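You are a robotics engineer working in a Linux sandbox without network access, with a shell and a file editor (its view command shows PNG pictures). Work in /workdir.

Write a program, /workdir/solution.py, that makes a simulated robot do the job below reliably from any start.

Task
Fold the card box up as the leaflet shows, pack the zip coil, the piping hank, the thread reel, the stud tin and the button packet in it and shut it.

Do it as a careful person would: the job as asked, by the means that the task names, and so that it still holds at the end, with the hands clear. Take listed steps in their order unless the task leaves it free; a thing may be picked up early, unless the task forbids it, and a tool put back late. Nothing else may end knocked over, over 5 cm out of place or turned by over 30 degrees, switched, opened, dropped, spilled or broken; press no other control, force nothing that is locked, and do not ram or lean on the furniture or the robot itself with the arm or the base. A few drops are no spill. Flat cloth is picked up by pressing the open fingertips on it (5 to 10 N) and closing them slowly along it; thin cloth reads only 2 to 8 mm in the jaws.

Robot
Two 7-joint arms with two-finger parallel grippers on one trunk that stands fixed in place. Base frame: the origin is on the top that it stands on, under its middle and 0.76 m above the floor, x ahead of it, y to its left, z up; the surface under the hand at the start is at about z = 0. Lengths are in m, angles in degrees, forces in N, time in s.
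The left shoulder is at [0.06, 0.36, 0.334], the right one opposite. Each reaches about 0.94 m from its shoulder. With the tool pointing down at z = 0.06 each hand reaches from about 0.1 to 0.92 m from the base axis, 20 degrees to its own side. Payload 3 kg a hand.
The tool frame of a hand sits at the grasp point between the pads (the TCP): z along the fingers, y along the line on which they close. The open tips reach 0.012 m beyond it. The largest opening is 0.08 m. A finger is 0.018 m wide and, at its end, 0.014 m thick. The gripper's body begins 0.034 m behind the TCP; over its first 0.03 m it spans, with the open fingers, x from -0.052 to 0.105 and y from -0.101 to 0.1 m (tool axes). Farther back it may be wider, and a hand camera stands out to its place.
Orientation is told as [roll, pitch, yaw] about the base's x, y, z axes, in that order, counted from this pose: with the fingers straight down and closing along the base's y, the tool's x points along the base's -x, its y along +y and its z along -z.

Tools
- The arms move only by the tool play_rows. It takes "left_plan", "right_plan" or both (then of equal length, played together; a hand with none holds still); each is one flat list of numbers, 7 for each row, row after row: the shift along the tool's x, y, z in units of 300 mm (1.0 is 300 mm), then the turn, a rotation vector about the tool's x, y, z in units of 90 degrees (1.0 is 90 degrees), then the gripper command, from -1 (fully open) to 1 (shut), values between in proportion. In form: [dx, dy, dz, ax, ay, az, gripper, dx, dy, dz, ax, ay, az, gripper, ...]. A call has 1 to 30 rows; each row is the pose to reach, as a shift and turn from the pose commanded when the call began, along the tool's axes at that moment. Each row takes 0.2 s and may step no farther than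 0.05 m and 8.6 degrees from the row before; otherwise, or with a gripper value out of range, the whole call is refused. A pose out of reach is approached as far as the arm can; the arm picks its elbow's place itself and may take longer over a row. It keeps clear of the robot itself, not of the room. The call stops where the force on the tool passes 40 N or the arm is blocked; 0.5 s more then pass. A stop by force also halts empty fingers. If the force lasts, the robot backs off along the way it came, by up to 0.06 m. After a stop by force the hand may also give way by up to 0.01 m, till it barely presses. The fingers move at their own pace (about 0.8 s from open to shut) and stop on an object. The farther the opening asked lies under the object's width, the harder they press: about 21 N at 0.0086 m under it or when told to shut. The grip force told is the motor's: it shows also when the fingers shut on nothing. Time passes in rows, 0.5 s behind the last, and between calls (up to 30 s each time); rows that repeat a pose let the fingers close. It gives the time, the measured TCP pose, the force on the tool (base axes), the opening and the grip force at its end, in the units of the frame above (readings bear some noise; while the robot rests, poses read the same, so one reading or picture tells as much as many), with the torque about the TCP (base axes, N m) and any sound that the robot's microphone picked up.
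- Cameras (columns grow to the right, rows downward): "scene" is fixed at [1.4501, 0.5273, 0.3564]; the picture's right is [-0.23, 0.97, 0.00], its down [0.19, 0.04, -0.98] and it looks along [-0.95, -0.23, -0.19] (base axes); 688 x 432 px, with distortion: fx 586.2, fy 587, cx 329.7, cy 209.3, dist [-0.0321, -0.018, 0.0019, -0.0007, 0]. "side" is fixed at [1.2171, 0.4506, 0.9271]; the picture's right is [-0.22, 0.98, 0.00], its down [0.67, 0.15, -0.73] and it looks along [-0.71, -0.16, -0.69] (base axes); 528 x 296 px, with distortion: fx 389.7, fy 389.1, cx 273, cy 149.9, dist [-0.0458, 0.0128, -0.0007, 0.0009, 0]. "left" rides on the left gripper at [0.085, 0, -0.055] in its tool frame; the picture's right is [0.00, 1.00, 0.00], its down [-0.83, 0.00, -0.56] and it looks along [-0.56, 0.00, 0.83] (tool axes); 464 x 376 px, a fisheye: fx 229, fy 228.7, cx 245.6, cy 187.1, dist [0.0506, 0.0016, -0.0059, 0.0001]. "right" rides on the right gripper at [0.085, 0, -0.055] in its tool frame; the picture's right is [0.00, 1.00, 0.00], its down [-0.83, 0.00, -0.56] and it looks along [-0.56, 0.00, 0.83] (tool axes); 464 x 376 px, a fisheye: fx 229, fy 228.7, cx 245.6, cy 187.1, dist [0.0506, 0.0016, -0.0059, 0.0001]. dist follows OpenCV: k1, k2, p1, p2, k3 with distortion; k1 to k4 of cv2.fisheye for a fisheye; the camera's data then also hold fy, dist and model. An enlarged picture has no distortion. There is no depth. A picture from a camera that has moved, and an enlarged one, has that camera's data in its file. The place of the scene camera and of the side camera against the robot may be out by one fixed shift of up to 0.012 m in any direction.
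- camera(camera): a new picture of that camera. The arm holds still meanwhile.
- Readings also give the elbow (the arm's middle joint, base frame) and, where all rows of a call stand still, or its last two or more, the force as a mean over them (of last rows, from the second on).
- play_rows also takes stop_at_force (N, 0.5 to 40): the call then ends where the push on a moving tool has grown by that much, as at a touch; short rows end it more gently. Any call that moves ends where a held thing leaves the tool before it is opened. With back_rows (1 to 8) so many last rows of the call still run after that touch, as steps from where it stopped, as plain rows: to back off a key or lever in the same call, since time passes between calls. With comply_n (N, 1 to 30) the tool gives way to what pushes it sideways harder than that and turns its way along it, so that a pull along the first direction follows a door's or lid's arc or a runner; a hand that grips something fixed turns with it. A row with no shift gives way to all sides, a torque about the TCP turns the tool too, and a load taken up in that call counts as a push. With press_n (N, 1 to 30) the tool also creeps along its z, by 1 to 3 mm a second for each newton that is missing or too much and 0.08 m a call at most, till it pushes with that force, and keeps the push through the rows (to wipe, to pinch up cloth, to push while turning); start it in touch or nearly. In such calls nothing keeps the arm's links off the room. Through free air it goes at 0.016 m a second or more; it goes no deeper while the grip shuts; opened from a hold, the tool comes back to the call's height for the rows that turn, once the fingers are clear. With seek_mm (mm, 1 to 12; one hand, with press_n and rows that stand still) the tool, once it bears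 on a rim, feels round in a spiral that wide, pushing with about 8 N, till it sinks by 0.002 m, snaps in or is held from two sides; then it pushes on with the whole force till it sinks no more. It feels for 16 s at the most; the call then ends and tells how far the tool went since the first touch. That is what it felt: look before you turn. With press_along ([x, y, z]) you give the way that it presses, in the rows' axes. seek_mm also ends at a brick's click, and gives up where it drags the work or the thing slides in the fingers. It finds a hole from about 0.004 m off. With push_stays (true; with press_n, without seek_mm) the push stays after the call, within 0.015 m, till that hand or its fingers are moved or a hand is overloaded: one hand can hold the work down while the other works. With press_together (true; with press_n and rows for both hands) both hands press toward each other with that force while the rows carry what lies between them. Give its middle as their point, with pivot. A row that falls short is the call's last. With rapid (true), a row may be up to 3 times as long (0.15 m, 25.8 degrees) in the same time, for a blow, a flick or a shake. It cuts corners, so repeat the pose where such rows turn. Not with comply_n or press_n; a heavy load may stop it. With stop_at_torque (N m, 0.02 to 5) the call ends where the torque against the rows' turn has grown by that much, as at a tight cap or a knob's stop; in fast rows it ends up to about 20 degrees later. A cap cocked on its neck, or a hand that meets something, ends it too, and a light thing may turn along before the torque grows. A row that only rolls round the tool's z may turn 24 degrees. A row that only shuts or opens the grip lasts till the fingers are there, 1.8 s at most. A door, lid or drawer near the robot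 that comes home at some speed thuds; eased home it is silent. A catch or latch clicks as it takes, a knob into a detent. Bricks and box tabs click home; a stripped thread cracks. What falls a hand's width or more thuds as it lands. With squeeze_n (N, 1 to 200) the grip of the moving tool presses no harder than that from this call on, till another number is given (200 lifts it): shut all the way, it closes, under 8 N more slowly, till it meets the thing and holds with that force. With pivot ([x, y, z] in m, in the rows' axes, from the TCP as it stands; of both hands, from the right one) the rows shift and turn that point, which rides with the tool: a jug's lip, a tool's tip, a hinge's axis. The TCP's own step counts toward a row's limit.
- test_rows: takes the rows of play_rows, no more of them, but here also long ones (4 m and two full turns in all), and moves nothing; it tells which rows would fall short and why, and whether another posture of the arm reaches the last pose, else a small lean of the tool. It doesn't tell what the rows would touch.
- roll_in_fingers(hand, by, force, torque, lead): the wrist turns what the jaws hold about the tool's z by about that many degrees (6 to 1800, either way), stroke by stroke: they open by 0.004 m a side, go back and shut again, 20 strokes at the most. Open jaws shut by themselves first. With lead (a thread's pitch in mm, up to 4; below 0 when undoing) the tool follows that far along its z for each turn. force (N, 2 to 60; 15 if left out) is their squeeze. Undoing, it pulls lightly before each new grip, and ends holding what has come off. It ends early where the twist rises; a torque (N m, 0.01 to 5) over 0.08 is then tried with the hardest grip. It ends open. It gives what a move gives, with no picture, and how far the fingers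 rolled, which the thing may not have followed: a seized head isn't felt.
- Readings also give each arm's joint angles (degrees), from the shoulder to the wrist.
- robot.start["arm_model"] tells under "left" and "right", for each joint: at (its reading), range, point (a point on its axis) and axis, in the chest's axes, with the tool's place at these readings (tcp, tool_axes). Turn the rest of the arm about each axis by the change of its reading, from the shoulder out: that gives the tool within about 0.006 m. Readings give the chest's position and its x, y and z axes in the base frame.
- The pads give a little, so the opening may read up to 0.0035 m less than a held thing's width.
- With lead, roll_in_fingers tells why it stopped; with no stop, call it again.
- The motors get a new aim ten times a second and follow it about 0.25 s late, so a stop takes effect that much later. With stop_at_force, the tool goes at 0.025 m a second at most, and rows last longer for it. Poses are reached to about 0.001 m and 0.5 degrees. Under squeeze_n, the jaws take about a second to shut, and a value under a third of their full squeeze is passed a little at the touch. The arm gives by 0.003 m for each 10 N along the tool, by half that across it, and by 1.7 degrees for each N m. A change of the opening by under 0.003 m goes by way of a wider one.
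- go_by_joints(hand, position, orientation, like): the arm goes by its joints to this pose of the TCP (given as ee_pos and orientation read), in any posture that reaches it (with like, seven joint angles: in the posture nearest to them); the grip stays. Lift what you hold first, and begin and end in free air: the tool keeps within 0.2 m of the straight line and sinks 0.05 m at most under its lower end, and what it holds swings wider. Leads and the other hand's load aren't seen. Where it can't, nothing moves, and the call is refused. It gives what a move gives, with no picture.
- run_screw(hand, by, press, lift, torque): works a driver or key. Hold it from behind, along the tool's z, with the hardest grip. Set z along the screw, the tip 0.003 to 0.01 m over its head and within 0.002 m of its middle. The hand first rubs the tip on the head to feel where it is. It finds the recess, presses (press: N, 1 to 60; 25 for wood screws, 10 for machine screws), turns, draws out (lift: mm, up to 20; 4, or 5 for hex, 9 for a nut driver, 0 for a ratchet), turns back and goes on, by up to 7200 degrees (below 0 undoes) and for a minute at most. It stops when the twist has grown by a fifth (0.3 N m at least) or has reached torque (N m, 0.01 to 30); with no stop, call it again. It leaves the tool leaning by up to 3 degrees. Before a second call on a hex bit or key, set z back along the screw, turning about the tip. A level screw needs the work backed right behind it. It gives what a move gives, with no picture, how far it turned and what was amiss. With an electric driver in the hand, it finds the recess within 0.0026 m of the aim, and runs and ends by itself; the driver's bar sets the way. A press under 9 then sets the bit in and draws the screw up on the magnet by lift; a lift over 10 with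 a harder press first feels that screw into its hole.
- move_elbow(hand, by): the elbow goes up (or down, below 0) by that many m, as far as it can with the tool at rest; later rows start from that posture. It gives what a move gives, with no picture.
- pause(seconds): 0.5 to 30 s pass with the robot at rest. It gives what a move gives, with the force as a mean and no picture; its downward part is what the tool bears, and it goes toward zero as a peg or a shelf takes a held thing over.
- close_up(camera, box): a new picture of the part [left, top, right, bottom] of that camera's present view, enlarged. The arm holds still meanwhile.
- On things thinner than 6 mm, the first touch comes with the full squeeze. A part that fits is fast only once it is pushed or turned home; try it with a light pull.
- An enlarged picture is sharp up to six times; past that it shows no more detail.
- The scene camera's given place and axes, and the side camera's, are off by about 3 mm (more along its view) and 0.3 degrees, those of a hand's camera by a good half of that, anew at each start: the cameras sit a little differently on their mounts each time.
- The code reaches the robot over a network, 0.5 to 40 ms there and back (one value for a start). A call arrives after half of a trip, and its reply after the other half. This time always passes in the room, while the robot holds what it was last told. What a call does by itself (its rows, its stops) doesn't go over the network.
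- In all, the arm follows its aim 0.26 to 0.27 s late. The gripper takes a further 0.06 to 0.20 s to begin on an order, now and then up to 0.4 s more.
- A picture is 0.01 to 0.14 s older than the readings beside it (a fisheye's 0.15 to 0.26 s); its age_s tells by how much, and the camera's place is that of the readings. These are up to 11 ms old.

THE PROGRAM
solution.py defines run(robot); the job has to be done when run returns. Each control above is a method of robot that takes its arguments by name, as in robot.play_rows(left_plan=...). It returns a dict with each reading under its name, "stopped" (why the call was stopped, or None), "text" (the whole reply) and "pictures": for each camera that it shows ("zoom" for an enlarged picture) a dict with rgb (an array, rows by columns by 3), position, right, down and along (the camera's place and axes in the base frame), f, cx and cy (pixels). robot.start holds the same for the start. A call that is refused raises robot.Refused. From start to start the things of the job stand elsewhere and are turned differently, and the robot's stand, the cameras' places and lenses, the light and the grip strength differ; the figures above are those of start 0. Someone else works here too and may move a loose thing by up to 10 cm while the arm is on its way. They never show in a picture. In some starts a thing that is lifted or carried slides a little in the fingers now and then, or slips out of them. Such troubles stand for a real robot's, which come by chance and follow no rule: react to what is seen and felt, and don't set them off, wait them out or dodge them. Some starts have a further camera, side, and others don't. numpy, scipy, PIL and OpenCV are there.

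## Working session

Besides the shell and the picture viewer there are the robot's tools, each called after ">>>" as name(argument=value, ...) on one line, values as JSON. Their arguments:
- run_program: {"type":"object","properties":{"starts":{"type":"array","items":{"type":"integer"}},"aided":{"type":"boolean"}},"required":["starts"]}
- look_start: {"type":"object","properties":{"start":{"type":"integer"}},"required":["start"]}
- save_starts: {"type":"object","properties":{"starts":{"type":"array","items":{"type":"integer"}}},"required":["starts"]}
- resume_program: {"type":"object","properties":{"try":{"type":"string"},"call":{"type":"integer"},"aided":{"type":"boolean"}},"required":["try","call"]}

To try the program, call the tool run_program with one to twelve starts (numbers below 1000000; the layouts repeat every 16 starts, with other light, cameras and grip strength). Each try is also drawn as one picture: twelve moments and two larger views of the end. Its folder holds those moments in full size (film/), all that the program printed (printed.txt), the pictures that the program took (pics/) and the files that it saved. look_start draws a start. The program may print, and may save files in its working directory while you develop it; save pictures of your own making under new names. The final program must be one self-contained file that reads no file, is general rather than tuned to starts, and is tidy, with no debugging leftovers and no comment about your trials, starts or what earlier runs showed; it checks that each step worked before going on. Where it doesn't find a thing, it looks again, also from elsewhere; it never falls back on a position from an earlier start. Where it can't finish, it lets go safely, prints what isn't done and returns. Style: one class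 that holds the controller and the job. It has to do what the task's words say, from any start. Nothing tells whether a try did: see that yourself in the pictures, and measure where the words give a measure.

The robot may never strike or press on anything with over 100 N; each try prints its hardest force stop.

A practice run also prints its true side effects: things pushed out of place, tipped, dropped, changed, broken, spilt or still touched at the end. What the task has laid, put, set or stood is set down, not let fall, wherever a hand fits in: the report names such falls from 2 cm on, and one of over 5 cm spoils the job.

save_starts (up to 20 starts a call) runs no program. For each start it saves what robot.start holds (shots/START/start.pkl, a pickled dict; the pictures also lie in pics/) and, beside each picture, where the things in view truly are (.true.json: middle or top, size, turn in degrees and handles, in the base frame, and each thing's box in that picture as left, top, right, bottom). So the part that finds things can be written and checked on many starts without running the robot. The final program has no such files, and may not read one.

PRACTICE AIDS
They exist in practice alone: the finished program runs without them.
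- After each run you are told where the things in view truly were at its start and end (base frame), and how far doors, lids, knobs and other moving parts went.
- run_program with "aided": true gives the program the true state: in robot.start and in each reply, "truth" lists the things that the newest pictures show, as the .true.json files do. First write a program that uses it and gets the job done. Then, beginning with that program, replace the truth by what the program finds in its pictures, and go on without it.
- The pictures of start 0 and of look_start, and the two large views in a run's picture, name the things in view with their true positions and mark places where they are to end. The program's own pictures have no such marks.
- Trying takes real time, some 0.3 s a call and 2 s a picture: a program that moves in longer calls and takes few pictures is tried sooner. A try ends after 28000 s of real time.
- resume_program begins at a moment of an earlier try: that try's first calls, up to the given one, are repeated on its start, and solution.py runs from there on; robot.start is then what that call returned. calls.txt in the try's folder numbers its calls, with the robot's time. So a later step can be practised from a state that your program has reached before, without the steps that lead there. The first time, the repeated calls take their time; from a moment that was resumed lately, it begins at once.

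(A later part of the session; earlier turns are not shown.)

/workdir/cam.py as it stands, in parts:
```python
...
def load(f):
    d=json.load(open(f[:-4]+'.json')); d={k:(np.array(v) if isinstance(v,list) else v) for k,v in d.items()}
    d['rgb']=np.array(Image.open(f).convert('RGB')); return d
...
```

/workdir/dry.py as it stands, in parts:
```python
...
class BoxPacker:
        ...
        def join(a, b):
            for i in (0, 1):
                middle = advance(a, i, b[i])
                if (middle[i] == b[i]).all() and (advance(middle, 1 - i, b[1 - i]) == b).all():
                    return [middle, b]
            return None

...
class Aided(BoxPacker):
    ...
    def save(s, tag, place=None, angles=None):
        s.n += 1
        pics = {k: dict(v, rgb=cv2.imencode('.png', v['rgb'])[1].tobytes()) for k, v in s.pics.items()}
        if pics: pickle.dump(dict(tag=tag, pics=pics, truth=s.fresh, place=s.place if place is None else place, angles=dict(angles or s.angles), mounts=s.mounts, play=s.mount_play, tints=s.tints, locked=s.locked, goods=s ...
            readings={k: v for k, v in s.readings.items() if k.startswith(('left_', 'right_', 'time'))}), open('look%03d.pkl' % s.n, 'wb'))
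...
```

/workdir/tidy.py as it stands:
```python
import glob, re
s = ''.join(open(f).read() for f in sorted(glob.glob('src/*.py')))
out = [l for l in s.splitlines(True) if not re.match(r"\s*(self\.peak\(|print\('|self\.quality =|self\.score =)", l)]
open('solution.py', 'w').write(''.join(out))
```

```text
truly, parts that move: card box right front ear turns from 90 (shut) to 0 (open) degrees: -0 at the start, -65.1 to 149.4 on the way, 89.6 at the end; card box right side turns from 90 (shut) to 0 (open) degrees: -0 at the start, -0 to 159.7 on the way, 91 at the end; card box left front ear turns from 90 (shut) to 0 (open) degrees: -0 at the start, -62.5 to 149.4 on the way, 89.6 at the end; card box inner wall turns from 90 (shut) to 0 (open) degrees: -0 at the start, -0.5 to 108.9 on the way, 97.7 at the end; card box wall top turns from 90 (shut) to 0 (open) degrees: -0 at the start, -0.3 to 97.3 on the way, 81.4 at the end; card box front wall turns from 90 (shut) to 0 (open) degrees: -0 at the start, -1.1 to 91.3 on the way, 89.5 at the end; card box right back ear turns from 90 (shut) to 0 (open) degrees: 0 at the start, -73.8 to 172 on the way, 89.5 at the end; card box left side turns from 90 (shut) to 0 (open) degrees: 0 at the start, 0 to 158.5 on the way, 89.8 at the end
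fold the left side
fold the right side
fold the left front ear
fold the right front ear
fold the left back ear
fold the left back ear
fold the right back ear
fold the front wall
fold the inner wall
fold the inner wall
fold the tuck
fold the left wing
fold the right wing
fold the back wall
pack the thread reel
pack the stud tin
pack the button packet
pack the button packet
pack the zip coil
pack the piping hank
shut the lid
The box is folded, packed and shut.

start 115: the program ran to its end; ended at 941 s after 631 calls; force stops 1, the hardest at 42 N; side effects: none; picture: runs/080_start115/film.png
truly, at the start (base frame, m): card box middle [0.242, 0.19, 0.002], turned 101.0 degrees; zip coil middle [0.516, 0.099, 0.017], turned -5.0 degrees; card box inside top [0.24, 0.189, 0.003], turned 101.0 degrees; piping hank middle [0.523, 0.189, 0.016], turned -5.0 degrees; thread reel middle [0.595, 0.133, 0.018], turned -5.0 degrees; stud tin middle [0.602, 0.242, 0.015], turned -5.0 degrees; button packet middle [0.531, 0.283, 0.016], turned -5.0 degrees; iron heat dial middle [0.92, -0.035, 0.087], turned to 0.0 degrees (shut 0.0, open 270.0); notions tray middle [0.559, 0.186, 0.006], turned -5.0 degrees; leaflet middle [0.35, -0.106, 0.133], turned -175.0 degrees; swivel cord sleeve middle [0.92, -0.158, 0.094], turned to 0.0 degrees (shut 0.0, open 360.0); iron middle [0.92, -0.02, 0.084], turned -90.0 degrees; iron rest middle [0.92, -0.015, 0.004], turned 90.0 degrees; card box left front ear middle [0.376, 0.085, 0.002], turned to -0.0 degrees (shut 90.0, open 0.0); card box right front ear middle [0.329, 0.336, 0.002], turned to -0.0 degrees (shut 90.0, open 0.0); card box inner wall middle [0.412, 0.221, 0.002], turned to -0.0 degrees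 (shut 90.0, open 0.0)
truly, at the end (base frame, m): card box middle [0.34, 0.303, 0.002], turned -36.0 degrees; zip coil middle [0.283, 0.297, 0.016], turned -161.0 degrees; card box inside top [0.341, 0.304, 0.003], turned -36.0 degrees; piping hank middle [0.327, 0.357, 0.015], turned 144.0 degrees; thread reel middle [0.352, 0.294, 0.017], turned 125.0 degrees; stud tin middle [0.353, 0.242, 0.014], turned 169.0 degrees; button packet middle [0.405, 0.314, 0.015], turned 144.0 degrees; card box wall top middle [0.292, 0.235, 0.055], turned to 85.5 degrees (shut 90.0, open 0.0); card box front wall middle [0.29, 0.232, 0.028], turned to 89.5 degrees (shut 90.0, open 0.0); card box inner wall middle [0.294, 0.238, 0.029], turned to 93.7 degrees (shut 90.0, open 0.0); card box lid flap middle [0.297, 0.242, 0.026], turned to 85.2 degrees (shut 90.0, open 0.0); card box left front ear middle [0.233, 0.277, 0.028], turned to 89.6 degrees (shut 90.0, open 0.0); card box right front ear middle [0.351, 0.193, 0.028], turned to 89.6 degrees (shut 90.0, open 0.0); card box lid middle [0.345, 0.309, 0.051], turned to 94.5 degrees (shut 90.0, open 0.0); card box right lid wing middle [0.42, 0.252, 0.031], turned to 96.3 degrees (shut 90.0, open 0.0); card box right back ear middle [0.448, 0.329, 0.028], turned to 89.5 degrees (shut 90.0, open 0.0)
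truly, parts that move: iron heat dial turns from 0 (shut) to 270 (open) degrees: 0 at the start, 0 to 0 on the way, 0 at the end; swivel cord sleeve turns from 0 (shut) to 360 (open) degrees: 0 at the start, 0 to 0 on the way, 0 at the end; card box left front ear turns from 90 (shut) to 0 (open) degrees: -0 at the start, -73.8 to 149.8 on the way, 89.6 at the end; card box right front ear turns from 90 (shut) to 0 (open) degrees: -0 at the start, -64.8 to 149.8 on the way, 89.6 at the end; card box inner wall turns from 90 (shut) to 0 (open) degrees: -0 at the start, -0.9 to 109 on the way, 93.7 at the end; card box left side turns from 90 (shut) to 0 (open) degrees: 0 at the start, 0 to 161 on the way, 89.9 at the end; card box left back ear turns from 90 (shut) to 0 (open) degrees: 0 at the start, -74.3 to 172 on the way, 89.5 at the end; card box back wall turns from 90 (shut) to 0 (open) degrees: -0 at the start, -2.9 to 90.6 on the way, 87.8 at the end
fold the left side
fold the right side
fold the left front ear
fold the right front ear
fold the left back ear
fold the right back ear
fold the front wall
fold the inner wall
fold the tuck
fold the left wing
fold the right wing
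fold the back wall
pack the thread reel
pack the button packet
pack the stud tin
pack the zip coil
pack the piping hank
shut the lid
The box is folded, packed and shut.

start 116: the program ran to its end; ended at 1016 s after 684 calls; force stops 2, the hardest at 44 N; side effects: none; picture: runs/080_start116/film.png
truly, at the start (base frame, m): card box middle [0.279, 0.179, 0.002], turned 112.0 degrees; zip coil middle [0.6, 0.366, 0.017], turned -175.0 degrees; card box inside top [0.278, 0.178, 0.003], turned 112.0 degrees; piping hank middle [0.607, 0.276, 0.016], turned -175.0 degrees; thread reel middle [0.527, 0.32, 0.018], turned -175.0 degrees; stud tin middle [0.538, 0.211, 0.015], turned -175.0 degrees; button packet middle [0.615, 0.182, 0.016], turned -175.0 degrees; card box right front ear middle [0.335, 0.34, 0.002], turned to -0.0 degrees (shut 90.0, open 0.0); leaflet middle [0.391, -0.145, 0.133], turned 172.0 degrees; card box left front ear middle [0.432, 0.103, 0.002], turned to -0.0 degrees (shut 90.0, open 0.0); card box right side middle [0.231, 0.297, 0.002], turned to 0.0 degrees (shut 90.0, open 0.0); card box left side middle [0.328, 0.06, 0.002], turned to 0.0 degrees (shut 90.0, open 0.0); notions tray middle [0.571, 0.274, 0.006], turned -175.0 degrees; card box inner wall middle [0.439, 0.245, 0.002], turned to -0.0 degrees (shut 90.0, open 0.0); card box wall top middle [0.412, 0.233, 0.002], turned to -0.0 degrees (shut 90.0, open 0.0); card box front wall middle [0.384, 0.222, 0.002], turned to -0.0 degrees (shut 90.0, open 0.0)
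truly, at the end (base frame, m): card box middle [0.313, 0.304, 0.002], turned -29.0 degrees; zip coil middle [0.256, 0.289, 0.016], turned -10.0 degrees; card box inside top [0.314, 0.305, 0.003], turned -29.0 degrees; piping hank middle [0.293, 0.358, 0.015], turned -30.0 degrees; thread reel middle [0.326, 0.294, 0.017], turned -97.0 degrees; stud tin middle [0.333, 0.246, 0.014], turned 50.0 degrees; button packet middle [0.377, 0.325, 0.015], turned -30.0 degrees; card box lid middle [0.317, 0.31, 0.051], turned to 94.6 degrees (shut 90.0, open 0.0); card box wall top middle [0.272, 0.231, 0.055], turned to 83.8 degrees (shut 90.0, open 0.0); card box back wall middle [0.356, 0.38, 0.028], turned to 87.8 degrees (shut 90.0, open 0.0); card box inner wall middle [0.274, 0.235, 0.029], turned to 95.4 degrees (shut 90.0, open 0.0); card box lid flap middle [0.276, 0.239, 0.026], turned to 85.2 degrees (shut 90.0, open 0.0); card box left lid wing middle [0.232, 0.355, 0.031], turned to 94.8 degrees (shut 90.0, open 0.0); card box right lid wing middle [0.4, 0.26, 0.03], turned to 90.8 degrees (shut 90.0, open 0.0); card box front wall middle [0.27, 0.228, 0.028], turned to 89.5 degrees (shut 90.0, open 0.0); card box right side middle [0.402, 0.254, 0.028], turned to 89.9 degrees (shut 90.0, open 0.0)
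truly, parts that move: card box right front ear turns from 90 (shut) to 0 (open) degrees: -0 at the start, -73.8 to 146.7 on the way, 89.6 at the end; card box left front ear turns from 90 (shut) to 0 (open) degrees: -0 at the start, -63.7 to 150.1 on the way, 89.6 at the end; card box right side turns from 90 (shut) to 0 (open) degrees: 0 at the start, 0 to 159.4 on the way, 89.9 at the end; card box left side turns from 90 (shut) to 0 (open) degrees: 0 at the start, 0 to 158.9 on the way, 90.1 at the end; card box inner wall turns from 90 (shut) to 0 (open) degrees: -0 at the start, -0.6 to 105.7 on the way, 95.4 at the end; card box wall top turns from 90 (shut) to 0 (open) degrees: -0 at the start, -0.3 to 97.3 on the way, 83.8 at the end; card box front wall turns from 90 (shut) to 0 (open) degrees: -0 at the start, -2.7 to 90.5 on the way, 89.5 at the end; card box back wall turns from 90 (shut) to 0 (open) degrees: -0 at the start, -2.9 to 90.6 on the way, 87.8 at the end
fold the left side
fold the right side
fold the left front ear
fold the right front ear
fold the left back ear
fold the right back ear
fold the front wall
fold the front wall
fold the inner wall
fold the tuck
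fold the left wing
fold the right wing
fold the back wall
pack the thread reel
pack the stud tin
pack the stud tin
pack the button packet
pack the zip coil
pack the piping hank
shut the lid
The box is folded, packed and shut.

start 118: the program ran to its end; ended at 1116 s after 725 calls; force stops 0; side effects: none; picture: runs/080_start118/film.png
truly, at the start (base frame, m): card box middle [0.142, 0.177, 0.002], turned 102.0 degrees; zip coil middle [0.477, 0.406, 0.017], turned -173.0 degrees; card box inside top [0.14, 0.177, 0.003], turned 102.0 degrees; piping hank middle [0.488, 0.316, 0.016], turned -173.0 degrees; thread reel middle [0.407, 0.356, 0.018], turned -173.0 degrees; stud tin middle [0.423, 0.248, 0.015], turned -173.0 degrees; button packet middle [0.5, 0.222, 0.016], turned -173.0 degrees; notions tray middle [0.453, 0.312, 0.006], turned -173.0 degrees; iron heat dial middle [0.82, 0.015, 0.087], turned to 0.0 degrees (shut 0.0, open 270.0); leaflet middle [0.313, -0.133, 0.133], turned -175.0 degrees; card box right front ear middle [0.225, 0.326, 0.002], turned to -0.0 degrees (shut 90.0, open 0.0); card box inner wall middle [0.311, 0.213, 0.002], turned to -0.0 degrees (shut 90.0, open 0.0); card box left front ear middle [0.279, 0.076, 0.002], turned to -0.0 degrees (shut 90.0, open 0.0); iron middle [0.82, 0.03, 0.084], turned -90.0 degrees; card box wall top middle [0.282, 0.207, 0.002], turned to -0.0 degrees (shut 90.0, open 0.0); swivel cord sleeve middle [0.82, -0.108, 0.094], turned to 0.0 degrees (shut 0.0, open 360.0)
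truly, at the end (base frame, m): card box middle [0.223, 0.2, 0.002], turned -36.0 degrees; zip coil middle [0.164, 0.196, 0.016], turned 43.0 degrees; card box inside top [0.224, 0.202, 0.003], turned -36.0 degrees; piping hank middle [0.21, 0.253, 0.015], turned -37.0 degrees; thread reel middle [0.233, 0.196, 0.017], turned 107.0 degrees; stud tin middle [0.22, 0.143, 0.014], turned 11.0 degrees; button packet middle [0.287, 0.216, 0.015], turned -37.0 degrees; card box lid middle [0.227, 0.206, 0.051], turned to 94.5 degrees (shut 90.0, open 0.0); card box wall top middle [0.173, 0.133, 0.055], turned to 81.2 degrees (shut 90.0, open 0.0); card box back wall middle [0.275, 0.271, 0.028], turned to 87.8 degrees (shut 90.0, open 0.0); card box inner wall middle [0.176, 0.136, 0.03], turned to 97.9 degrees (shut 90.0, open 0.0); card box left lid wing middle [0.149, 0.26, 0.031], turned to 96.5 degrees (shut 90.0, open 0.0); card box lid flap middle [0.178, 0.14, 0.026], turned to 85.3 degrees (shut 90.0, open 0.0); card box front wall middle [0.171, 0.13, 0.028], turned to 89.5 degrees (shut 90.0, open 0.0); card box right lid wing middle [0.303, 0.146, 0.03], turned to 90.5 degrees (shut 90.0, open 0.0); card box left side middle [0.141, 0.261, 0.028], turned to 89.9 degrees (shut 90.0, open 0.0)
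truly, parts that move: iron heat dial turns from 0 (shut) to 270 (open) degrees: 0 at the start, 0 to 0 on the way, 0 at the end; card box right front ear turns from 90 (shut) to 0 (open) degrees: -0 at the start, -74.3 to 148.8 on the way, 89.6 at the end; card box inner wall turns from 90 (shut) to 0 (open) degrees: -0 at the start, -1.1 to 112.3 on the way, 97.9 at the end; card box left front ear turns from 90 (shut) to 0 (open) degrees: -0 at the start, -78.5 to 150.1 on the way, 89.6 at the end; card box wall top turns from 90 (shut) to 0 (open) degrees: -0 at the start, -0.2 to 98.5 on the way, 81.2 at the end; swivel cord sleeve turns from 0 (shut) to 360 (open) degrees: 0 at the start, 0 to 0 on the way, 0 at the end; card box front wall turns from 90 (shut) to 0 (open) degrees: -0 at the start, -1.9 to 90.5 on the way, 89.5 at the end; card box right side turns from 90 (shut) to 0 (open) degrees: 0 at the start, 0 to 161.7 on the way, 90.1 at the end
slide the tray
fold the left side
fold the right side
fold the left front ear
fold the right front ear
fold the left back ear
fold the right back ear
fold the front wall
fold the inner wall
fold the tuck
fold the left wing
fold the right wing
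fold the back wall
pack the thread reel
pack the button packet
pack the stud tin
pack the piping hank
pack the zip coil
slide the tray
shut the lid
The box is folded, packed and shut.

start 119: the program ran to its end; ended at 895 s after 597 calls; force stops 1, the hardest at 40 N; side effects: none; picture: runs/080_start119/film.png
truly, at the start (base frame, m): card box middle [0.264, 0.223, 0.002], turned 107.0 degrees; zip coil middle [0.663, 0.121, 0.017], turned 29.0 degrees; card box inside top [0.263, 0.222, 0.003], turned 107.0 degrees; piping hank middle [0.619, 0.2, 0.016], turned 29.0 degrees; thread reel middle [0.71, 0.193, 0.018], turned 29.0 degrees; stud tin middle [0.655, 0.288, 0.015], turned 29.0 degrees; button packet middle [0.573, 0.283, 0.016], turned 29.0 degrees; card box right front ear middle [0.334, 0.378, 0.002], turned to -0.0 degrees (shut 90.0, open 0.0); iron heat dial middle [0.92, -0.035, 0.087], turned to 0.0 degrees (shut 0.0, open 270.0); card box inner wall middle [0.429, 0.274, 0.002], turned to -0.0 degrees (shut 90.0, open 0.0); card box wall top middle [0.401, 0.265, 0.002], turned to -0.0 degrees (shut 90.0, open 0.0); swivel cord sleeve middle [0.92, -0.158, 0.094], turned to 0.0 degrees (shut 0.0, open 360.0); iron middle [0.92, -0.02, 0.084], turned -90.0 degrees; card box front wall middle [0.372, 0.256, 0.002], turned to -0.0 degrees (shut 90.0, open 0.0); card box right side middle [0.226, 0.345, 0.002], turned to 0.0 degrees (shut 90.0, open 0.0); notions tray middle [0.651, 0.217, 0.006], turned 29.0 degrees
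truly, at the end (base frame, m): card box middle [0.339, 0.185, 0.002], turned -48.0 degrees; zip coil middle [0.282, 0.19, 0.016], turned 177.0 degrees; card box inside top [0.341, 0.186, 0.003], turned -48.0 degrees; piping hank middle [0.337, 0.241, 0.015], turned 132.0 degrees; thread reel middle [0.35, 0.176, 0.017], turned -153.0 degrees; stud tin middle [0.34, 0.126, 0.014], turned -169.0 degrees; button packet middle [0.401, 0.185, 0.015], turned 132.0 degrees; card box wall top middle [0.277, 0.128, 0.055], turned to 84.2 degrees (shut 90.0, open 0.0); card box front wall middle [0.275, 0.126, 0.028], turned to 89.5 degrees (shut 90.0, open 0.0); card box inner wall middle [0.28, 0.131, 0.029], turned to 95.0 degrees (shut 90.0, open 0.0); card box lid flap middle [0.284, 0.134, 0.026], turned to 85.2 degrees (shut 90.0, open 0.0); card box left front ear middle [0.229, 0.182, 0.028], turned to 89.6 degrees (shut 90.0, open 0.0); card box right front ear middle [0.326, 0.075, 0.028], turned to 89.6 degrees (shut 90.0, open 0.0); card box lid middle [0.344, 0.189, 0.051], turned to 94.5 degrees (shut 90.0, open 0.0); card box back wall middle [0.404, 0.244, 0.028], turned to 87.8 degrees (shut 90.0, open 0.0); card box right lid wing middle [0.408, 0.116, 0.03], turned to 90.7 degrees (shut 90.0, open 0.0)
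truly, parts that move: card box right front ear turns from 90 (shut) to 0 (open) degrees: -0 at the start, -73.2 to 149.5 on the way, 89.6 at the end; iron heat dial turns from 0 (shut) to 270 (open) degrees: 0 at the start, 0 to 0 on the way, 0 at the end; card box inner wall turns from 90 (shut) to 0 (open) degrees: -0 at the start, -1 to 107.3 on the way, 95 at the end; card box wall top turns from 90 (shut) to 0 (open) degrees: -0 at the start, -0.3 to 97.2 on the way, 84.2 at the end; swivel cord sleeve turns from 0 (shut) to 360 (open) degrees: 0 at the start, 0 to 0 on the way, 0 at the end; card box front wall turns from 90 (shut) to 0 (open) degrees: -0 at the start, -3.1 to 90.5 on the way, 89.5 at the end; card box right side turns from 90 (shut) to 0 (open) degrees: 0 at the start, 0 to 161.3 on the way, 89.9 at the end; card box left side turns from 90 (shut) to 0 (open) degrees: 0 at the start, 0 to 158.3 on the way, 89.9 at the end
fold the left side
fold the right side
fold the left front ear
fold the right front ear
fold the left back ear
fold the right back ear
fold the front wall
fold the inner wall
fold the tuck
fold the tuck
fold the left wing
fold the right wing
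fold the back wall
pack the thread reel
pack the stud tin
pack the zip coil
pack the button packet
pack the piping hank
shut the lid
The box is folded, packed and shut.

start 120: the program ran to its end; ended at 940 s after 615 calls; force stops 0; side effects: none; picture: runs/080_start120/film.png
truly, at the start (base frame, m): card box middle [0.26, 0.236, 0.002], turned 61.0 degrees; zip coil middle [0.584, 0.345, 0.017], turned -175.0 degrees; card box inside top [0.259, 0.236, 0.003], turned 61.0 degrees; piping hank middle [0.592, 0.256, 0.016], turned -175.0 degrees; thread reel middle [0.512, 0.298, 0.018], turned -175.0 degrees; stud tin middle [0.524, 0.189, 0.015], turned -175.0 degrees; button packet middle [0.601, 0.161, 0.016], turned -175.0 degrees; card box right side middle [0.323, 0.347, 0.002], turned to 0.0 degrees (shut 90.0, open 0.0); card box right back ear middle [0.225, 0.402, 0.002], turned to 0.0 degrees (shut 90.0, open 0.0); card box inner wall middle [0.411, 0.151, 0.002], turned to -0.0 degrees (shut 90.0, open 0.0); leaflet middle [0.374, -0.169, 0.133], turned 166.0 degrees; card box right front ear middle [0.421, 0.292, 0.002], turned to -0.0 degrees (shut 90.0, open 0.0); notions tray middle [0.557, 0.252, 0.006], turned -174.0 degrees; card box wall top middle [0.385, 0.165, 0.002], turned to -0.0 degrees (shut 90.0, open 0.0); card box front wall middle [0.359, 0.18, 0.002], turned to -0.0 degrees (shut 90.0, open 0.0); card box right lid wing middle [0.123, 0.449, 0.002], turned to 0.0 degrees (shut 90.0, open 0.0)
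truly, at the end (base frame, m): card box middle [0.297, 0.233, 0.002], turned -48.0 degrees; zip coil middle [0.235, 0.237, 0.016], turned -70.0 degrees; card box inside top [0.298, 0.234, 0.003], turned -48.0 degrees; piping hank middle [0.296, 0.29, 0.015], turned -49.0 degrees; thread reel middle [0.305, 0.222, 0.017], turned 17.0 degrees; stud tin middle [0.29, 0.166, 0.014], turned -150.0 degrees; button packet middle [0.362, 0.231, 0.015], turned -48.0 degrees; card box wall top middle [0.235, 0.178, 0.055], turned to 83.1 degrees (shut 90.0, open 0.0); card box front wall middle [0.232, 0.175, 0.028], turned to 89.5 degrees (shut 90.0, open 0.0); card box right front ear middle [0.283, 0.124, 0.028], turned to 89.6 degrees (shut 90.0, open 0.0); card box inner wall middle [0.237, 0.18, 0.029], turned to 96.1 degrees (shut 90.0, open 0.0); card box left front ear middle [0.187, 0.232, 0.028], turned to 89.6 degrees (shut 90.0, open 0.0); card box lid middle [0.302, 0.238, 0.051], turned to 94.5 degrees (shut 90.0, open 0.0); card box right back ear middle [0.407, 0.234, 0.028], turned to 89.5 degrees (shut 90.0, open 0.0); card box back wall middle [0.363, 0.291, 0.028], turned to 87.8 degrees (shut 90.0, open 0.0); card box right side middle [0.364, 0.157, 0.028], turned to 89.9 degrees (shut 90.0, open 0.0)
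truly, parts that move: card box right side turns from 90 (shut) to 0 (open) degrees: 0 at the start, 0 to 161.7 on the way, 89.9 at the end; card box right back ear turns from 90 (shut) to 0 (open) degrees: 0 at the start, -78.8 to 172 on the way, 89.5 at the end; card box inner wall turns from 90 (shut) to 0 (open) degrees: -0 at the start, -1.4 to 105 on the way, 96.1 at the end; card box right front ear turns from 90 (shut) to 0 (open) degrees: -0 at the start, -74.3 to 149.7 on the way, 89.6 at the end; card box wall top turns from 90 (shut) to 0 (open) degrees: -0 at the start, -0.1 to 98.2 on the way, 83.1 at the end; card box front wall turns from 90 (shut) to 0 (open) degrees: -0 at the start, -3.6 to 90.5 on the way, 89.5 at the end; card box right lid wing turns from 90 (shut) to 0 (open) degrees: 0 at the start, 0 to 172 on the way, 97.9 at the end; card box left side turns from 90 (shut) to 0 (open) degrees: 0 at the start, 0 to 160.9 on the way, 90 at the end
fold the left side
fold the right side
fold the left front ear
fold the right front ear
fold the left back ear
fold the right back ear
fold the front wall
fold the inner wall
fold the tuck
fold the left wing
fold the right wing
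fold the back wall
pack the thread reel
pack the stud tin
pack the button packet
pack the zip coil
pack the piping hank
shut the lid
The box is folded, packed and shut.

start 122: the program ran to its end; ended at 992 s after 659 calls; force stops 1, the hardest at 40 N; side effects: none; picture: runs/080_start122/film.png
truly, at the start (base frame, m): card box middle [0.253, 0.182, 0.002], turned 54.0 degrees; zip coil middle [0.577, 0.309, 0.017], turned -173.0 degrees; card box inside top [0.251, 0.183, 0.003], turned 54.0 degrees; piping hank middle [0.588, 0.22, 0.016], turned -173.0 degrees; thread reel middle [0.507, 0.26, 0.018], turned -173.0 degrees; stud tin middle [0.522, 0.151, 0.015], turned -173.0 degrees; button packet middle [0.6, 0.125, 0.016], turned -173.0 degrees; leaflet middle [0.398, -0.11, 0.133], turned -175.0 degrees; card box inner wall middle [0.392, 0.081, 0.002], turned to -0.0 degrees (shut 90.0, open 0.0); card box wall top middle [0.369, 0.098, 0.002], turned to -0.0 degrees (shut 90.0, open 0.0); notions tray middle [0.552, 0.215, 0.006], turned -173.0 degrees; card box front wall middle [0.344, 0.115, 0.002], turned to -0.0 degrees (shut 90.0, open 0.0); iron heat dial middle [0.92, -0.035, 0.087], turned to 0.0 degrees (shut 0.0, open 270.0); card box right side middle [0.328, 0.286, 0.002], turned to 0.0 degrees (shut 90.0, open 0.0); card box right front ear middle [0.419, 0.22, 0.002], turned to -0.0 degrees (shut 90.0, open 0.0); swivel cord sleeve middle [0.92, -0.158, 0.094], turned to 0.0 degrees (shut 0.0, open 360.0)
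truly, at the end (base frame, m): card box middle [0.307, 0.173, 0.002], turned -71.0 degrees; zip coil middle [0.257, 0.201, 0.016], turned -51.0 degrees; card box inside top [0.309, 0.174, 0.003], turned -71.0 degrees; piping hank middle [0.328, 0.226, 0.015], turned -71.0 degrees; thread reel middle [0.312, 0.162, 0.017], turned -4.0 degrees; stud tin middle [0.282, 0.118, 0.014], turned -19.0 degrees; button packet middle [0.366, 0.148, 0.015], turned -71.0 degrees; card box lid middle [0.314, 0.175, 0.051], turned to 94.6 degrees (shut 90.0, open 0.0); card box wall top middle [0.228, 0.146, 0.055], turned to 79.8 degrees (shut 90.0, open 0.0); card box back wall middle [0.39, 0.202, 0.028], turned to 87.7 degrees (shut 90.0, open 0.0); card box inner wall middle [0.232, 0.147, 0.03], turned to 99.3 degrees (shut 90.0, open 0.0); card box lid flap middle [0.236, 0.149, 0.026], turned to 85.2 degrees (shut 90.0, open 0.0); card box left lid wing middle [0.28, 0.266, 0.03], turned to 91.8 degrees (shut 90.0, open 0.0); card box right lid wing middle [0.343, 0.083, 0.03], turned to 91.5 degrees (shut 90.0, open 0.0); card box front wall middle [0.225, 0.145, 0.028], turned to 89.6 degrees (shut 90.0, open 0.0); card box left side middle [0.274, 0.269, 0.028], turned to 90.0 degrees (shut 90.0, open 0.0)
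truly, parts that move: card box inner wall turns from 90 (shut) to 0 (open) degrees: -0 at the start, -0.9 to 111 on the way, 99.3 at the end; card box wall top turns from 90 (shut) to 0 (open) degrees: -0 at the start, -0.2 to 97.3 on the way, 79.8 at the end; card box front wall turns from 90 (shut) to 0 (open) degrees: -0 at the start, -2.5 to 90.5 on the way, 89.6 at the end; iron heat dial turns from 0 (shut) to 270 (open) degrees: 0 at the start, 0 to 0 on the way, 0 at the end; card box right side turns from 90 (shut) to 0 (open) degrees: 0 at the start, 0 to 159.7 on the way, 89.9 at the end; card box right front ear turns from 90 (shut) to 0 (open) degrees: -0 at the start, -64.9 to 150 on the way, 89.6 at the end; swivel cord sleeve turns from 0 (shut) to 360 (open) degrees: 0 at the start, 0 to 0 on the way, 0 at the end; card box left front ear turns from 90 (shut) to 0 (open) degrees: -0 at the start, -77.4 to 149.8 on the way, 89.6 at the end
fold the left side
fold the right side
fold the left front ear
fold the right front ear
fold the left back ear
fold the right back ear
fold the front wall
fold the inner wall
fold the tuck
fold the left wing
fold the right wing
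fold the right wing
fold the back wall
pack the thread reel
pack the button packet
pack the stud tin
pack the piping hank
pack the zip coil
shut the lid
The box is folded, packed and shut.

start 123: the program ran to its end; ended at 968 s after 622 calls; force stops 0; side effects: none; picture: runs/080_start123/film.png
truly, at the start (base frame, m): card box middle [0.243, 0.34, 0.002], turned 90.0 degrees; zip coil middle [0.742, 0.274, 0.017], turned 152.0 degrees; card box inside top [0.241, 0.34, 0.003], turned 90.0 degrees; piping hank middle [0.7, 0.195, 0.016], turned 152.0 degrees; thread reel middle [0.656, 0.275, 0.018], turned 152.0 degrees; stud tin middle [0.606, 0.177, 0.015], turned 152.0 degrees; button packet middle [0.655, 0.112, 0.016], turned 152.0 degrees; card box right front ear middle [0.355, 0.468, 0.002], turned to -0.0 degrees (shut 90.0, open 0.0); card box right side middle [0.243, 0.468, 0.002], turned to 0.0 degrees (shut 90.0, open 0.0); notions tray middle [0.668, 0.212, 0.006], turned 152.0 degrees; card box wall top middle [0.386, 0.34, 0.002], turned to -0.0 degrees (shut 90.0, open 0.0); card box inner wall middle [0.415, 0.34, 0.002], turned to -0.0 degrees (shut 90.0, open 0.0); card box front wall middle [0.356, 0.34, 0.002], turned to -0.0 degrees (shut 90.0, open 0.0); leaflet middle [0.277, 0.01, 0.133], turned -180.0 degrees; card box left front ear middle [0.355, 0.212, 0.002], turned to -0.0 degrees (shut 90.0, open 0.0); card box right back ear middle [0.13, 0.468, 0.002], turned to 0.0 degrees (shut 90.0, open 0.0)
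truly, at the end (base frame, m): card box middle [0.401, 0.393, 0.002], turned -36.0 degrees; zip coil middle [0.343, 0.386, 0.016], turned -20.0 degrees; card box inside top [0.402, 0.395, 0.003], turned -36.0 degrees; piping hank middle [0.386, 0.446, 0.015], turned -36.0 degrees; thread reel middle [0.413, 0.388, 0.017], turned 56.0 degrees; stud tin middle [0.415, 0.336, 0.014], turned 45.0 degrees; button packet middle [0.464, 0.409, 0.015], turned -35.0 degrees; card box lid middle [0.406, 0.399, 0.051], turned to 94.5 degrees (shut 90.0, open 0.0); card box wall top middle [0.353, 0.325, 0.055], turned to 85.6 degrees (shut 90.0, open 0.0); card box back wall middle [0.452, 0.465, 0.028], turned to 87.8 degrees (shut 90.0, open 0.0); card box inner wall middle [0.355, 0.329, 0.029], turned to 93.7 degrees (shut 90.0, open 0.0); card box lid flap middle [0.358, 0.332, 0.026], turned to 85.2 degrees (shut 90.0, open 0.0); card box right lid wing middle [0.481, 0.342, 0.031], turned to 97.5 degrees (shut 90.0, open 0.0); card box left lid wing middle [0.327, 0.452, 0.031], turned to 95.1 degrees (shut 90.0, open 0.0); card box front wall middle [0.351, 0.323, 0.028], turned to 89.5 degrees (shut 90.0, open 0.0); card box left side middle [0.319, 0.452, 0.028], turned to 90.1 degrees (shut 90.0, open 0.0)
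truly, parts that move: card box right front ear turns from 90 (shut) to 0 (open) degrees: -0 at the start, -63.2 to 149.4 on the way, 89.6 at the end; card box right side turns from 90 (shut) to 0 (open) degrees: 0 at the start, 0 to 158.7 on the way, 90 at the end; card box wall top turns from 90 (shut) to 0 (open) degrees: -0 at the start, -0.2 to 97.7 on the way, 85.6 at the end; card box inner wall turns from 90 (shut) to 0 (open) degrees: -0 at the start, -1.2 to 110.7 on the way, 93.7 at the end; card box front wall turns from 90 (shut) to 0 (open) degrees: -0 at the start, -0.8 to 90.5 on the way, 89.5 at the end; card box left front ear turns from 90 (shut) to 0 (open) degrees: -0 at the start, -62.3 to 149.9 on the way, 89.6 at the end; card box right back ear turns from 90 (shut) to 0 (open) degrees: 0 at the start, -70.7 to 172 on the way, 89.5 at the end; card box left side turns from 90 (shut) to 0 (open) degrees: 0 at the start, 0 to 158.5 on the way, 90.1 at the end
fold the left side
fold the right side
fold the left front ear
fold the right front ear
fold the left back ear
fold the right back ear
fold the front wall
fold the inner wall
fold the tuck
fold the left wing
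fold the right wing
fold the back wall
pack the thread reel
pack the stud tin
pack the button packet
pack the zip coil
pack the piping hank
shut the lid
The box is folded, packed and shut.

start 124: the program ran to its end; ended at 955 s after 645 calls; force stops 1, the hardest at 40 N; side effects: none; picture: runs/080_start124/film.png
truly, at the start (base frame, m): card box middle [0.241, 0.289, 0.002], turned 104.0 degrees; zip coil middle [0.58, 0.237, 0.017], turned -110.0 degrees; card box inside top [0.239, 0.289, 0.003], turned 104.0 degrees; piping hank middle [0.665, 0.207, 0.016], turned -110.0 degrees; thread reel middle [0.592, 0.152, 0.018], turned -110.0 degrees; stud tin middle [0.697, 0.117, 0.015], turned -110.0 degrees; button packet middle [0.755, 0.175, 0.016], turned -110.0 degrees; card box right front ear middle [0.319, 0.441, 0.002], turned to -0.0 degrees (shut 90.0, open 0.0); card box inner wall middle [0.408, 0.331, 0.002], turned to -0.0 degrees (shut 90.0, open 0.0); card box wall top middle [0.38, 0.324, 0.002], turned to -0.0 degrees (shut 90.0, open 0.0); card box front wall middle [0.351, 0.317, 0.002], turned to -0.0 degrees (shut 90.0, open 0.0); card box right side middle [0.21, 0.414, 0.002], turned to 0.0 degrees (shut 90.0, open 0.0); card box left front ear middle [0.38, 0.192, 0.002], turned to -0.0 degrees (shut 90.0, open 0.0)
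truly, at the end (base frame, m): card box middle [0.369, 0.301, 0.002], turned -35.0 degrees; zip coil middle [0.31, 0.292, 0.016], turned 49.0 degrees; card box inside top [0.37, 0.303, 0.003], turned -35.0 degrees; piping hank middle [0.357, 0.358, 0.015], turned 144.0 degrees; thread reel middle [0.379, 0.293, 0.017], turned 53.0 degrees; stud tin middle [0.381, 0.243, 0.014], turned 136.0 degrees; button packet middle [0.431, 0.315, 0.015], turned 144.0 degrees; card box wall top middle [0.321, 0.233, 0.055], turned to 85.8 degrees (shut 90.0, open 0.0); card box front wall middle [0.319, 0.231, 0.028], turned to 89.5 degrees (shut 90.0, open 0.0); card box inner wall middle [0.323, 0.236, 0.029], turned to 93.4 degrees (shut 90.0, open 0.0); card box lid flap middle [0.326, 0.24, 0.026], turned to 85.2 degrees (shut 90.0, open 0.0); card box left front ear middle [0.262, 0.275, 0.028], turned to 89.6 degrees (shut 90.0, open 0.0); card box right front ear middle [0.38, 0.192, 0.028], turned to 89.6 degrees (shut 90.0, open 0.0); card box lid middle [0.374, 0.307, 0.051], turned to 94.6 degrees (shut 90.0, open 0.0); card box back wall middle [0.42, 0.373, 0.028], turned to 87.8 degrees (shut 90.0, open 0.0); card box left side middle [0.287, 0.36, 0.028], turned to 90.5 degrees (shut 90.0, open 0.0)
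truly, parts that move: card box right front ear turns from 90 (shut) to 0 (open) degrees: -0 at the start, -78.9 to 149.5 on the way, 89.6 at the end; card box inner wall turns from 90 (shut) to 0 (open) degrees: -0 at the start, -0.6 to 112.2 on the way, 93.4 at the end; card box wall top turns from 90 (shut) to 0 (open) degrees: -0 at the start, -0.1 to 98 on the way, 85.8 at the end; card box front wall turns from 90 (shut) to 0 (open) degrees: -0 at the start, -4 to 90.5 on the way, 89.5 at the end; card box right side turns from 90 (shut) to 0 (open) degrees: 0 at the start, 0 to 161.5 on the way, 90 at the end; card box left front ear turns from 90 (shut) to 0 (open) degrees: -0 at the start, -61.6 to 149.5 on the way, 89.6 at the end; card box left side turns from 90 (shut) to 0 (open) degrees: 0 at the start, 0 to 158.4 on the way, 90.5 at the end; card box left back ear turns from 90 (shut) to 0 (open) degrees: 0 at the start, -69.6 to 172 on the way, 89.5 at the end
fold the left side
fold the right side
fold the left front ear
fold the right front ear
fold the left back ear
fold the right back ear
fold the front wall
fold the front wall
fold the inner wall
fold the tuck
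fold the left wing
fold the right wing
fold the back wall
pack the thread reel
pack the thread reel
pack the button packet
pack the stud tin
pack the stud tin
pack the stud tin
pack the stud tin
pack the piping hank
pack the zip coil
shut the lid
The box is folded, packed and shut.

start 134: the program ran to its end; ended at 1144 s after 757 calls; force stops 2, the hardest at 48 N; side effects: none; picture: runs/080_start134/film.png
truly, at the start (base frame, m): card box middle [0.142, 0.177, 0.002], turned 102.0 degrees; zip coil middle [0.477, 0.406, 0.017], turned -173.0 degrees; card box inside top [0.14, 0.177, 0.003], turned 102.0 degrees; piping hank middle [0.488, 0.316, 0.016], turned -173.0 degrees; thread reel middle [0.407, 0.356, 0.018], turned -173.0 degrees; stud tin middle [0.423, 0.248, 0.015], turned -173.0 degrees; button packet middle [0.5, 0.222, 0.016], turned -173.0 degrees; iron heat dial middle [0.82, 0.015, 0.087], turned to 0.0 degrees (shut 0.0, open 270.0); iron middle [0.82, 0.03, 0.084], turned -90.0 degrees; swivel cord sleeve middle [0.82, -0.108, 0.094], turned to 0.0 degrees (shut 0.0, open 360.0); iron rest middle [0.82, 0.035, 0.004], turned 90.0 degrees; notions tray middle [0.453, 0.312, 0.006], turned -173.0 degrees; card box right front ear middle [0.225, 0.326, 0.002], turned to -0.0 degrees (shut 90.0, open 0.0); card box inner wall middle [0.311, 0.213, 0.002], turned to -0.0 degrees (shut 90.0, open 0.0); leaflet middle [0.313, -0.133, 0.133], turned -175.0 degrees; card box wall top middle [0.282, 0.207, 0.002], turned to -0.0 degrees (shut 90.0, open 0.0)
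truly, at the end (base frame, m): card box middle [0.222, 0.198, 0.002], turned -36.0 degrees; zip coil middle [0.163, 0.19, 0.016], turned 16.0 degrees; card box inside top [0.223, 0.2, 0.003], turned -36.0 degrees; piping hank middle [0.209, 0.254, 0.015], turned -36.0 degrees; thread reel middle [0.233, 0.193, 0.017], turned 46.0 degrees; stud tin middle [0.231, 0.139, 0.014], turned 61.0 degrees; button packet middle [0.283, 0.213, 0.015], turned -35.0 degrees; card box lid middle [0.227, 0.204, 0.051], turned to 94.5 degrees (shut 90.0, open 0.0); card box wall top middle [0.173, 0.131, 0.055], turned to 83.6 degrees (shut 90.0, open 0.0); card box back wall middle [0.274, 0.269, 0.028], turned to 87.8 degrees (shut 90.0, open 0.0); card box inner wall middle [0.176, 0.134, 0.029], turned to 95.6 degrees (shut 90.0, open 0.0); card box lid flap middle [0.178, 0.138, 0.026], turned to 85.3 degrees (shut 90.0, open 0.0); card box right lid wing middle [0.302, 0.146, 0.031], turned to 96.6 degrees (shut 90.0, open 0.0); card box left lid wing middle [0.147, 0.259, 0.03], turned to 92.3 degrees (shut 90.0, open 0.0); card box front wall middle [0.171, 0.128, 0.028], turned to 89.5 degrees (shut 90.0, open 0.0); card box left side middle [0.141, 0.258, 0.028], turned to 91.1 degrees (shut 90.0, open 0.0)
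truly, parts that move: iron heat dial turns from 0 (shut) to 270 (open) degrees: 0 at the start, 0 to 0 on the way, 0 at the end; swivel cord sleeve turns from 0 (shut) to 360 (open) degrees: 0 at the start, 0 to 0 on the way, 0 at the end; card box right front ear turns from 90 (shut) to 0 (open) degrees: -0 at the start, -73.7 to 148.6 on the way, 89.6 at the end; card box inner wall turns from 90 (shut) to 0 (open) degrees: -0 at the start, -0.8 to 107.8 on the way, 95.6 at the end; card box wall top turns from 90 (shut) to 0 (open) degrees: -0 at the start, -0 to 97.6 on the way, 83.6 at the end; card box front wall turns from 90 (shut) to 0 (open) degrees: -0 at the start, -0.1 to 90.4 on the way, 89.5 at the end; card box left front ear turns from 90 (shut) to 0 (open) degrees: -0 at the start, -78.5 to 150.5 on the way, 89.6 at the end; card box left side turns from 90 (shut) to 0 (open) degrees: 0 at the start, 0 to 161.3 on the way, 91.1 at the end
slide the tray
fold the left side
fold the right side
fold the left front ear
fold the right front ear
fold the left back ear
fold the right back ear
fold the front wall
fold the front wall
fold the front wall
fold the inner wall
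fold the tuck
fold the left wing
fold the right wing
fold the back wall
pack the thread reel
pack the button packet
pack the stud tin
pack the piping hank
pack the zip coil
slide the tray
shut the lid
The box is folded, packed and shut.
```

```bash
cd /workdir && cp solution.py old/solution_080.py && cp -r src old/src_080 && ls runs/080_start112 runs/080_start112/film && timeout 100 python3 - <<'E'
import glob
from PIL import Image, ImageDraw
ims=[]
for d in sorted(glob.glob('runs/080_*')):
    p=sorted(glob.glob(d+'/pics/*zoom*.png'))[-1]
    im=Image.open(p).convert('RGB'); im.thumbnail((440,300)); ImageDraw.Draw(im).text((4,4),d[-3:],fill='red'); ims.append(im)
M=Image.new('RGB',(440*4,300*3))
for i,im in enumerate(ims): M.paste(im,(440*(i%4),300*(i//4)))
M.save('w/end080.png')
E
```

```text
runs/080_start112:
calls.txt
film
film.png
pics
printed.txt
solution.py

runs/080_start112/film:
00_0s.png
01_39s.png
02_77s.png
03_106s.png
04_158s.png
05_231s.png
06_329s.png
07_456s.png
08_632s.png
09_742s.png
10_875s.png
11_1016s.png
```

View /workdir/runs/080_start118/film.png

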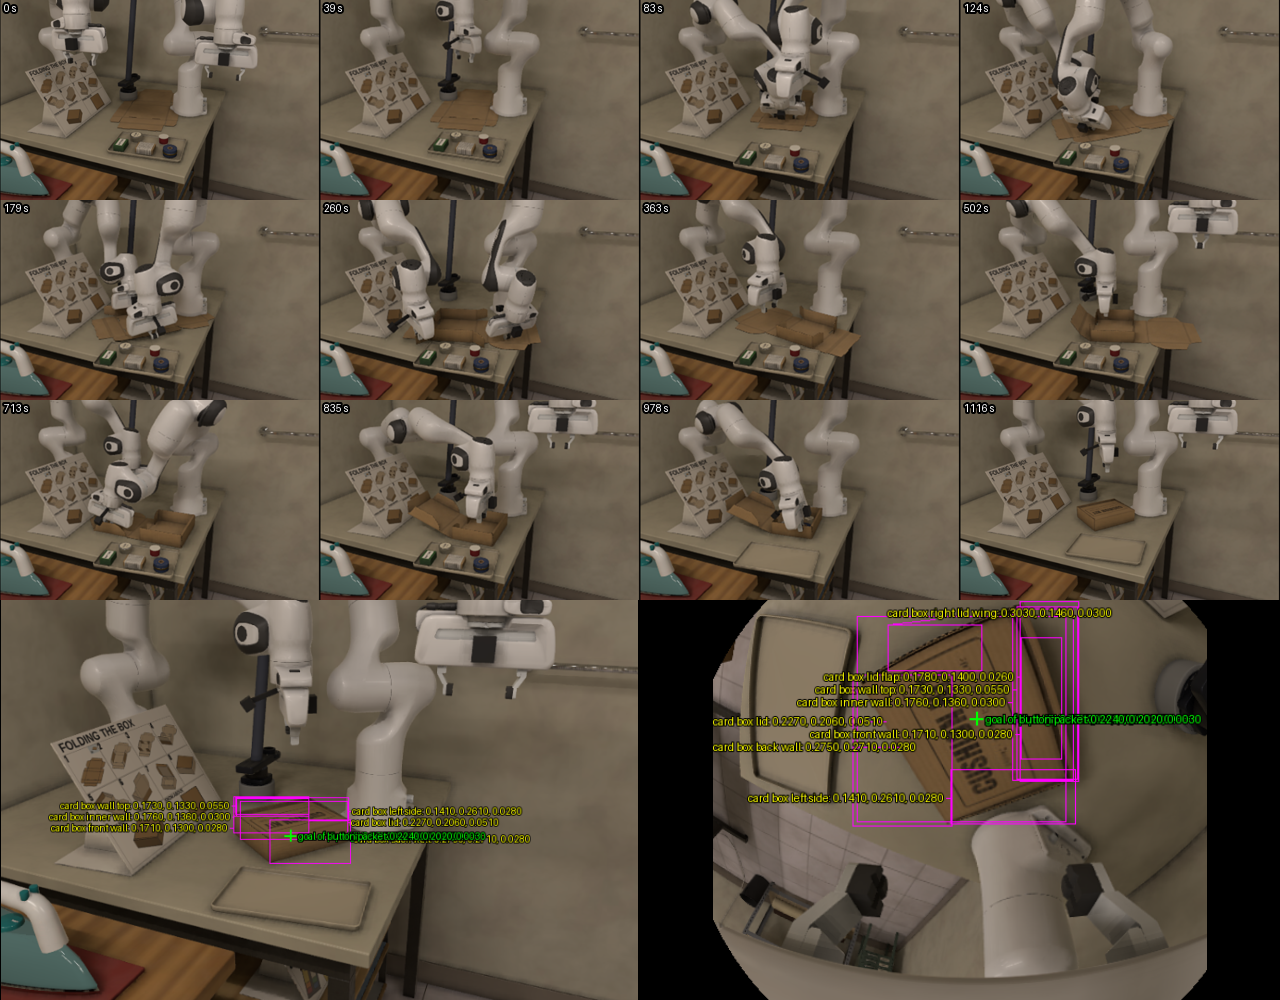

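View /workdir/w/end080.png

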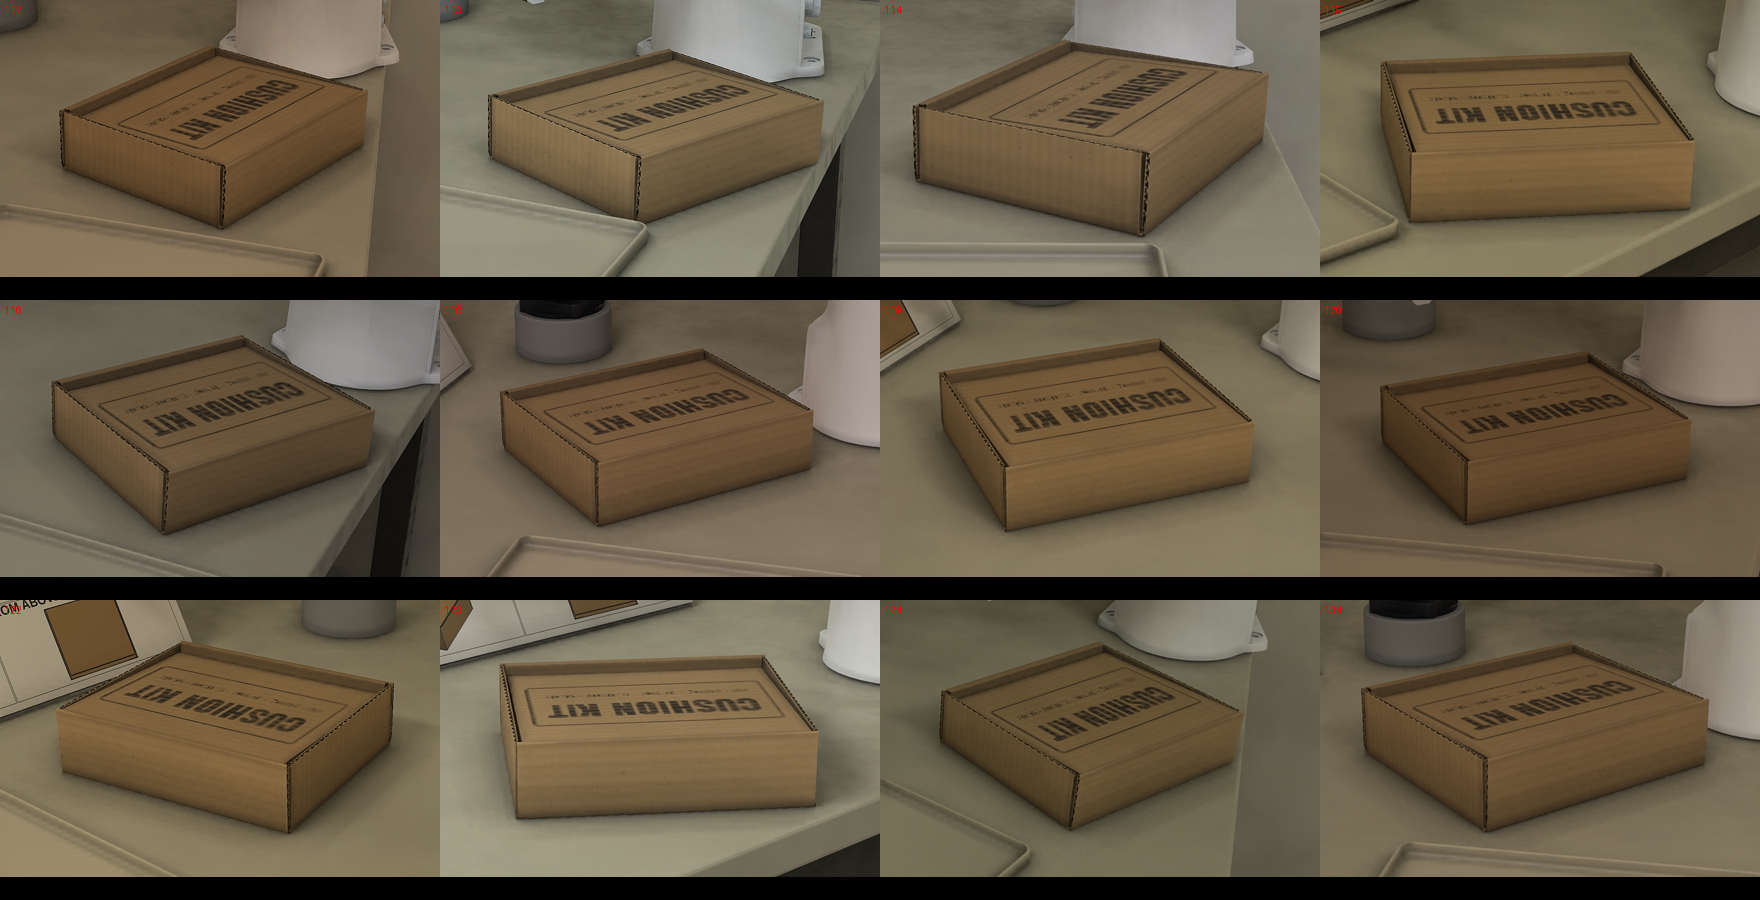

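```bash
cd /workdir && head -5 runs/080_start124/calls.txt | cut -c1-250; for d in runs/080_*; do echo == $d; grep -n -i "stop\|left the tool\|thud\|reach" $d/calls.txt | grep -v -i "stop_at_force" | cut -c1-200 | head -12; done
```

```text
1 0.0 s close_up
2 4.5 s go_by_joints
3 6.6 s go_by_joints
4 6.7 s camera
5 6.7 s close_up
== runs/080_start112
== runs/080_start113
== runs/080_start114
== runs/080_start115
== runs/080_start116
== runs/080_start118
== runs/080_start119
== runs/080_start120
== runs/080_start122
== runs/080_start123
== runs/080_start124
== runs/080_start134
```

```bash
cd /workdir && timeout 300 python3 - <<'E'
import glob,pickle
for d in sorted(glob.glob('runs/077_*')):
    out=[];last=None
    for f in sorted(glob.glob(d+'/look*.pkl')):
        L=pickle.load(open(f,'rb'))
        t=L['truth'].get('card box wall top')
        if L['locked'] and t and 'now' in t:
            if last is None or abs(t['now']-last)>0.4: out.append('%s[%s] %.1f'%(f[-7:-4],L['tag'][:14],t['now'])); last=t['now']
    print(d[-3:],' | '.join(out))
E
```

```text
100 041[measure wall t] 81.4
101 038[measure wall t] 82.3 | 040[measure ] 81.8
102 
103 030[measure wall t] 82.4
104 036[measure wall t] 84.8 | 038[measure ] 84.2 | 051[measure ] 83.5
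105 036[measure wall t] 82.2 | 038[measure ] 81.6 | 060[measure ] 80.8 | 084[measure ] 80.3
107 
109 037[measure wall t] 82.5
110 031[measure wall t] 81.3 | 066[measure ] 80.5
111 031[measure wall t] 83.1 | 033[measure ] 82.6
t97 039[measure wall t] 83.1 | 048[measure ] 82.4 | 056[measure ] 81.9
t98 040[measure wall t] 82.5 | 066[measure ] 81.8
```

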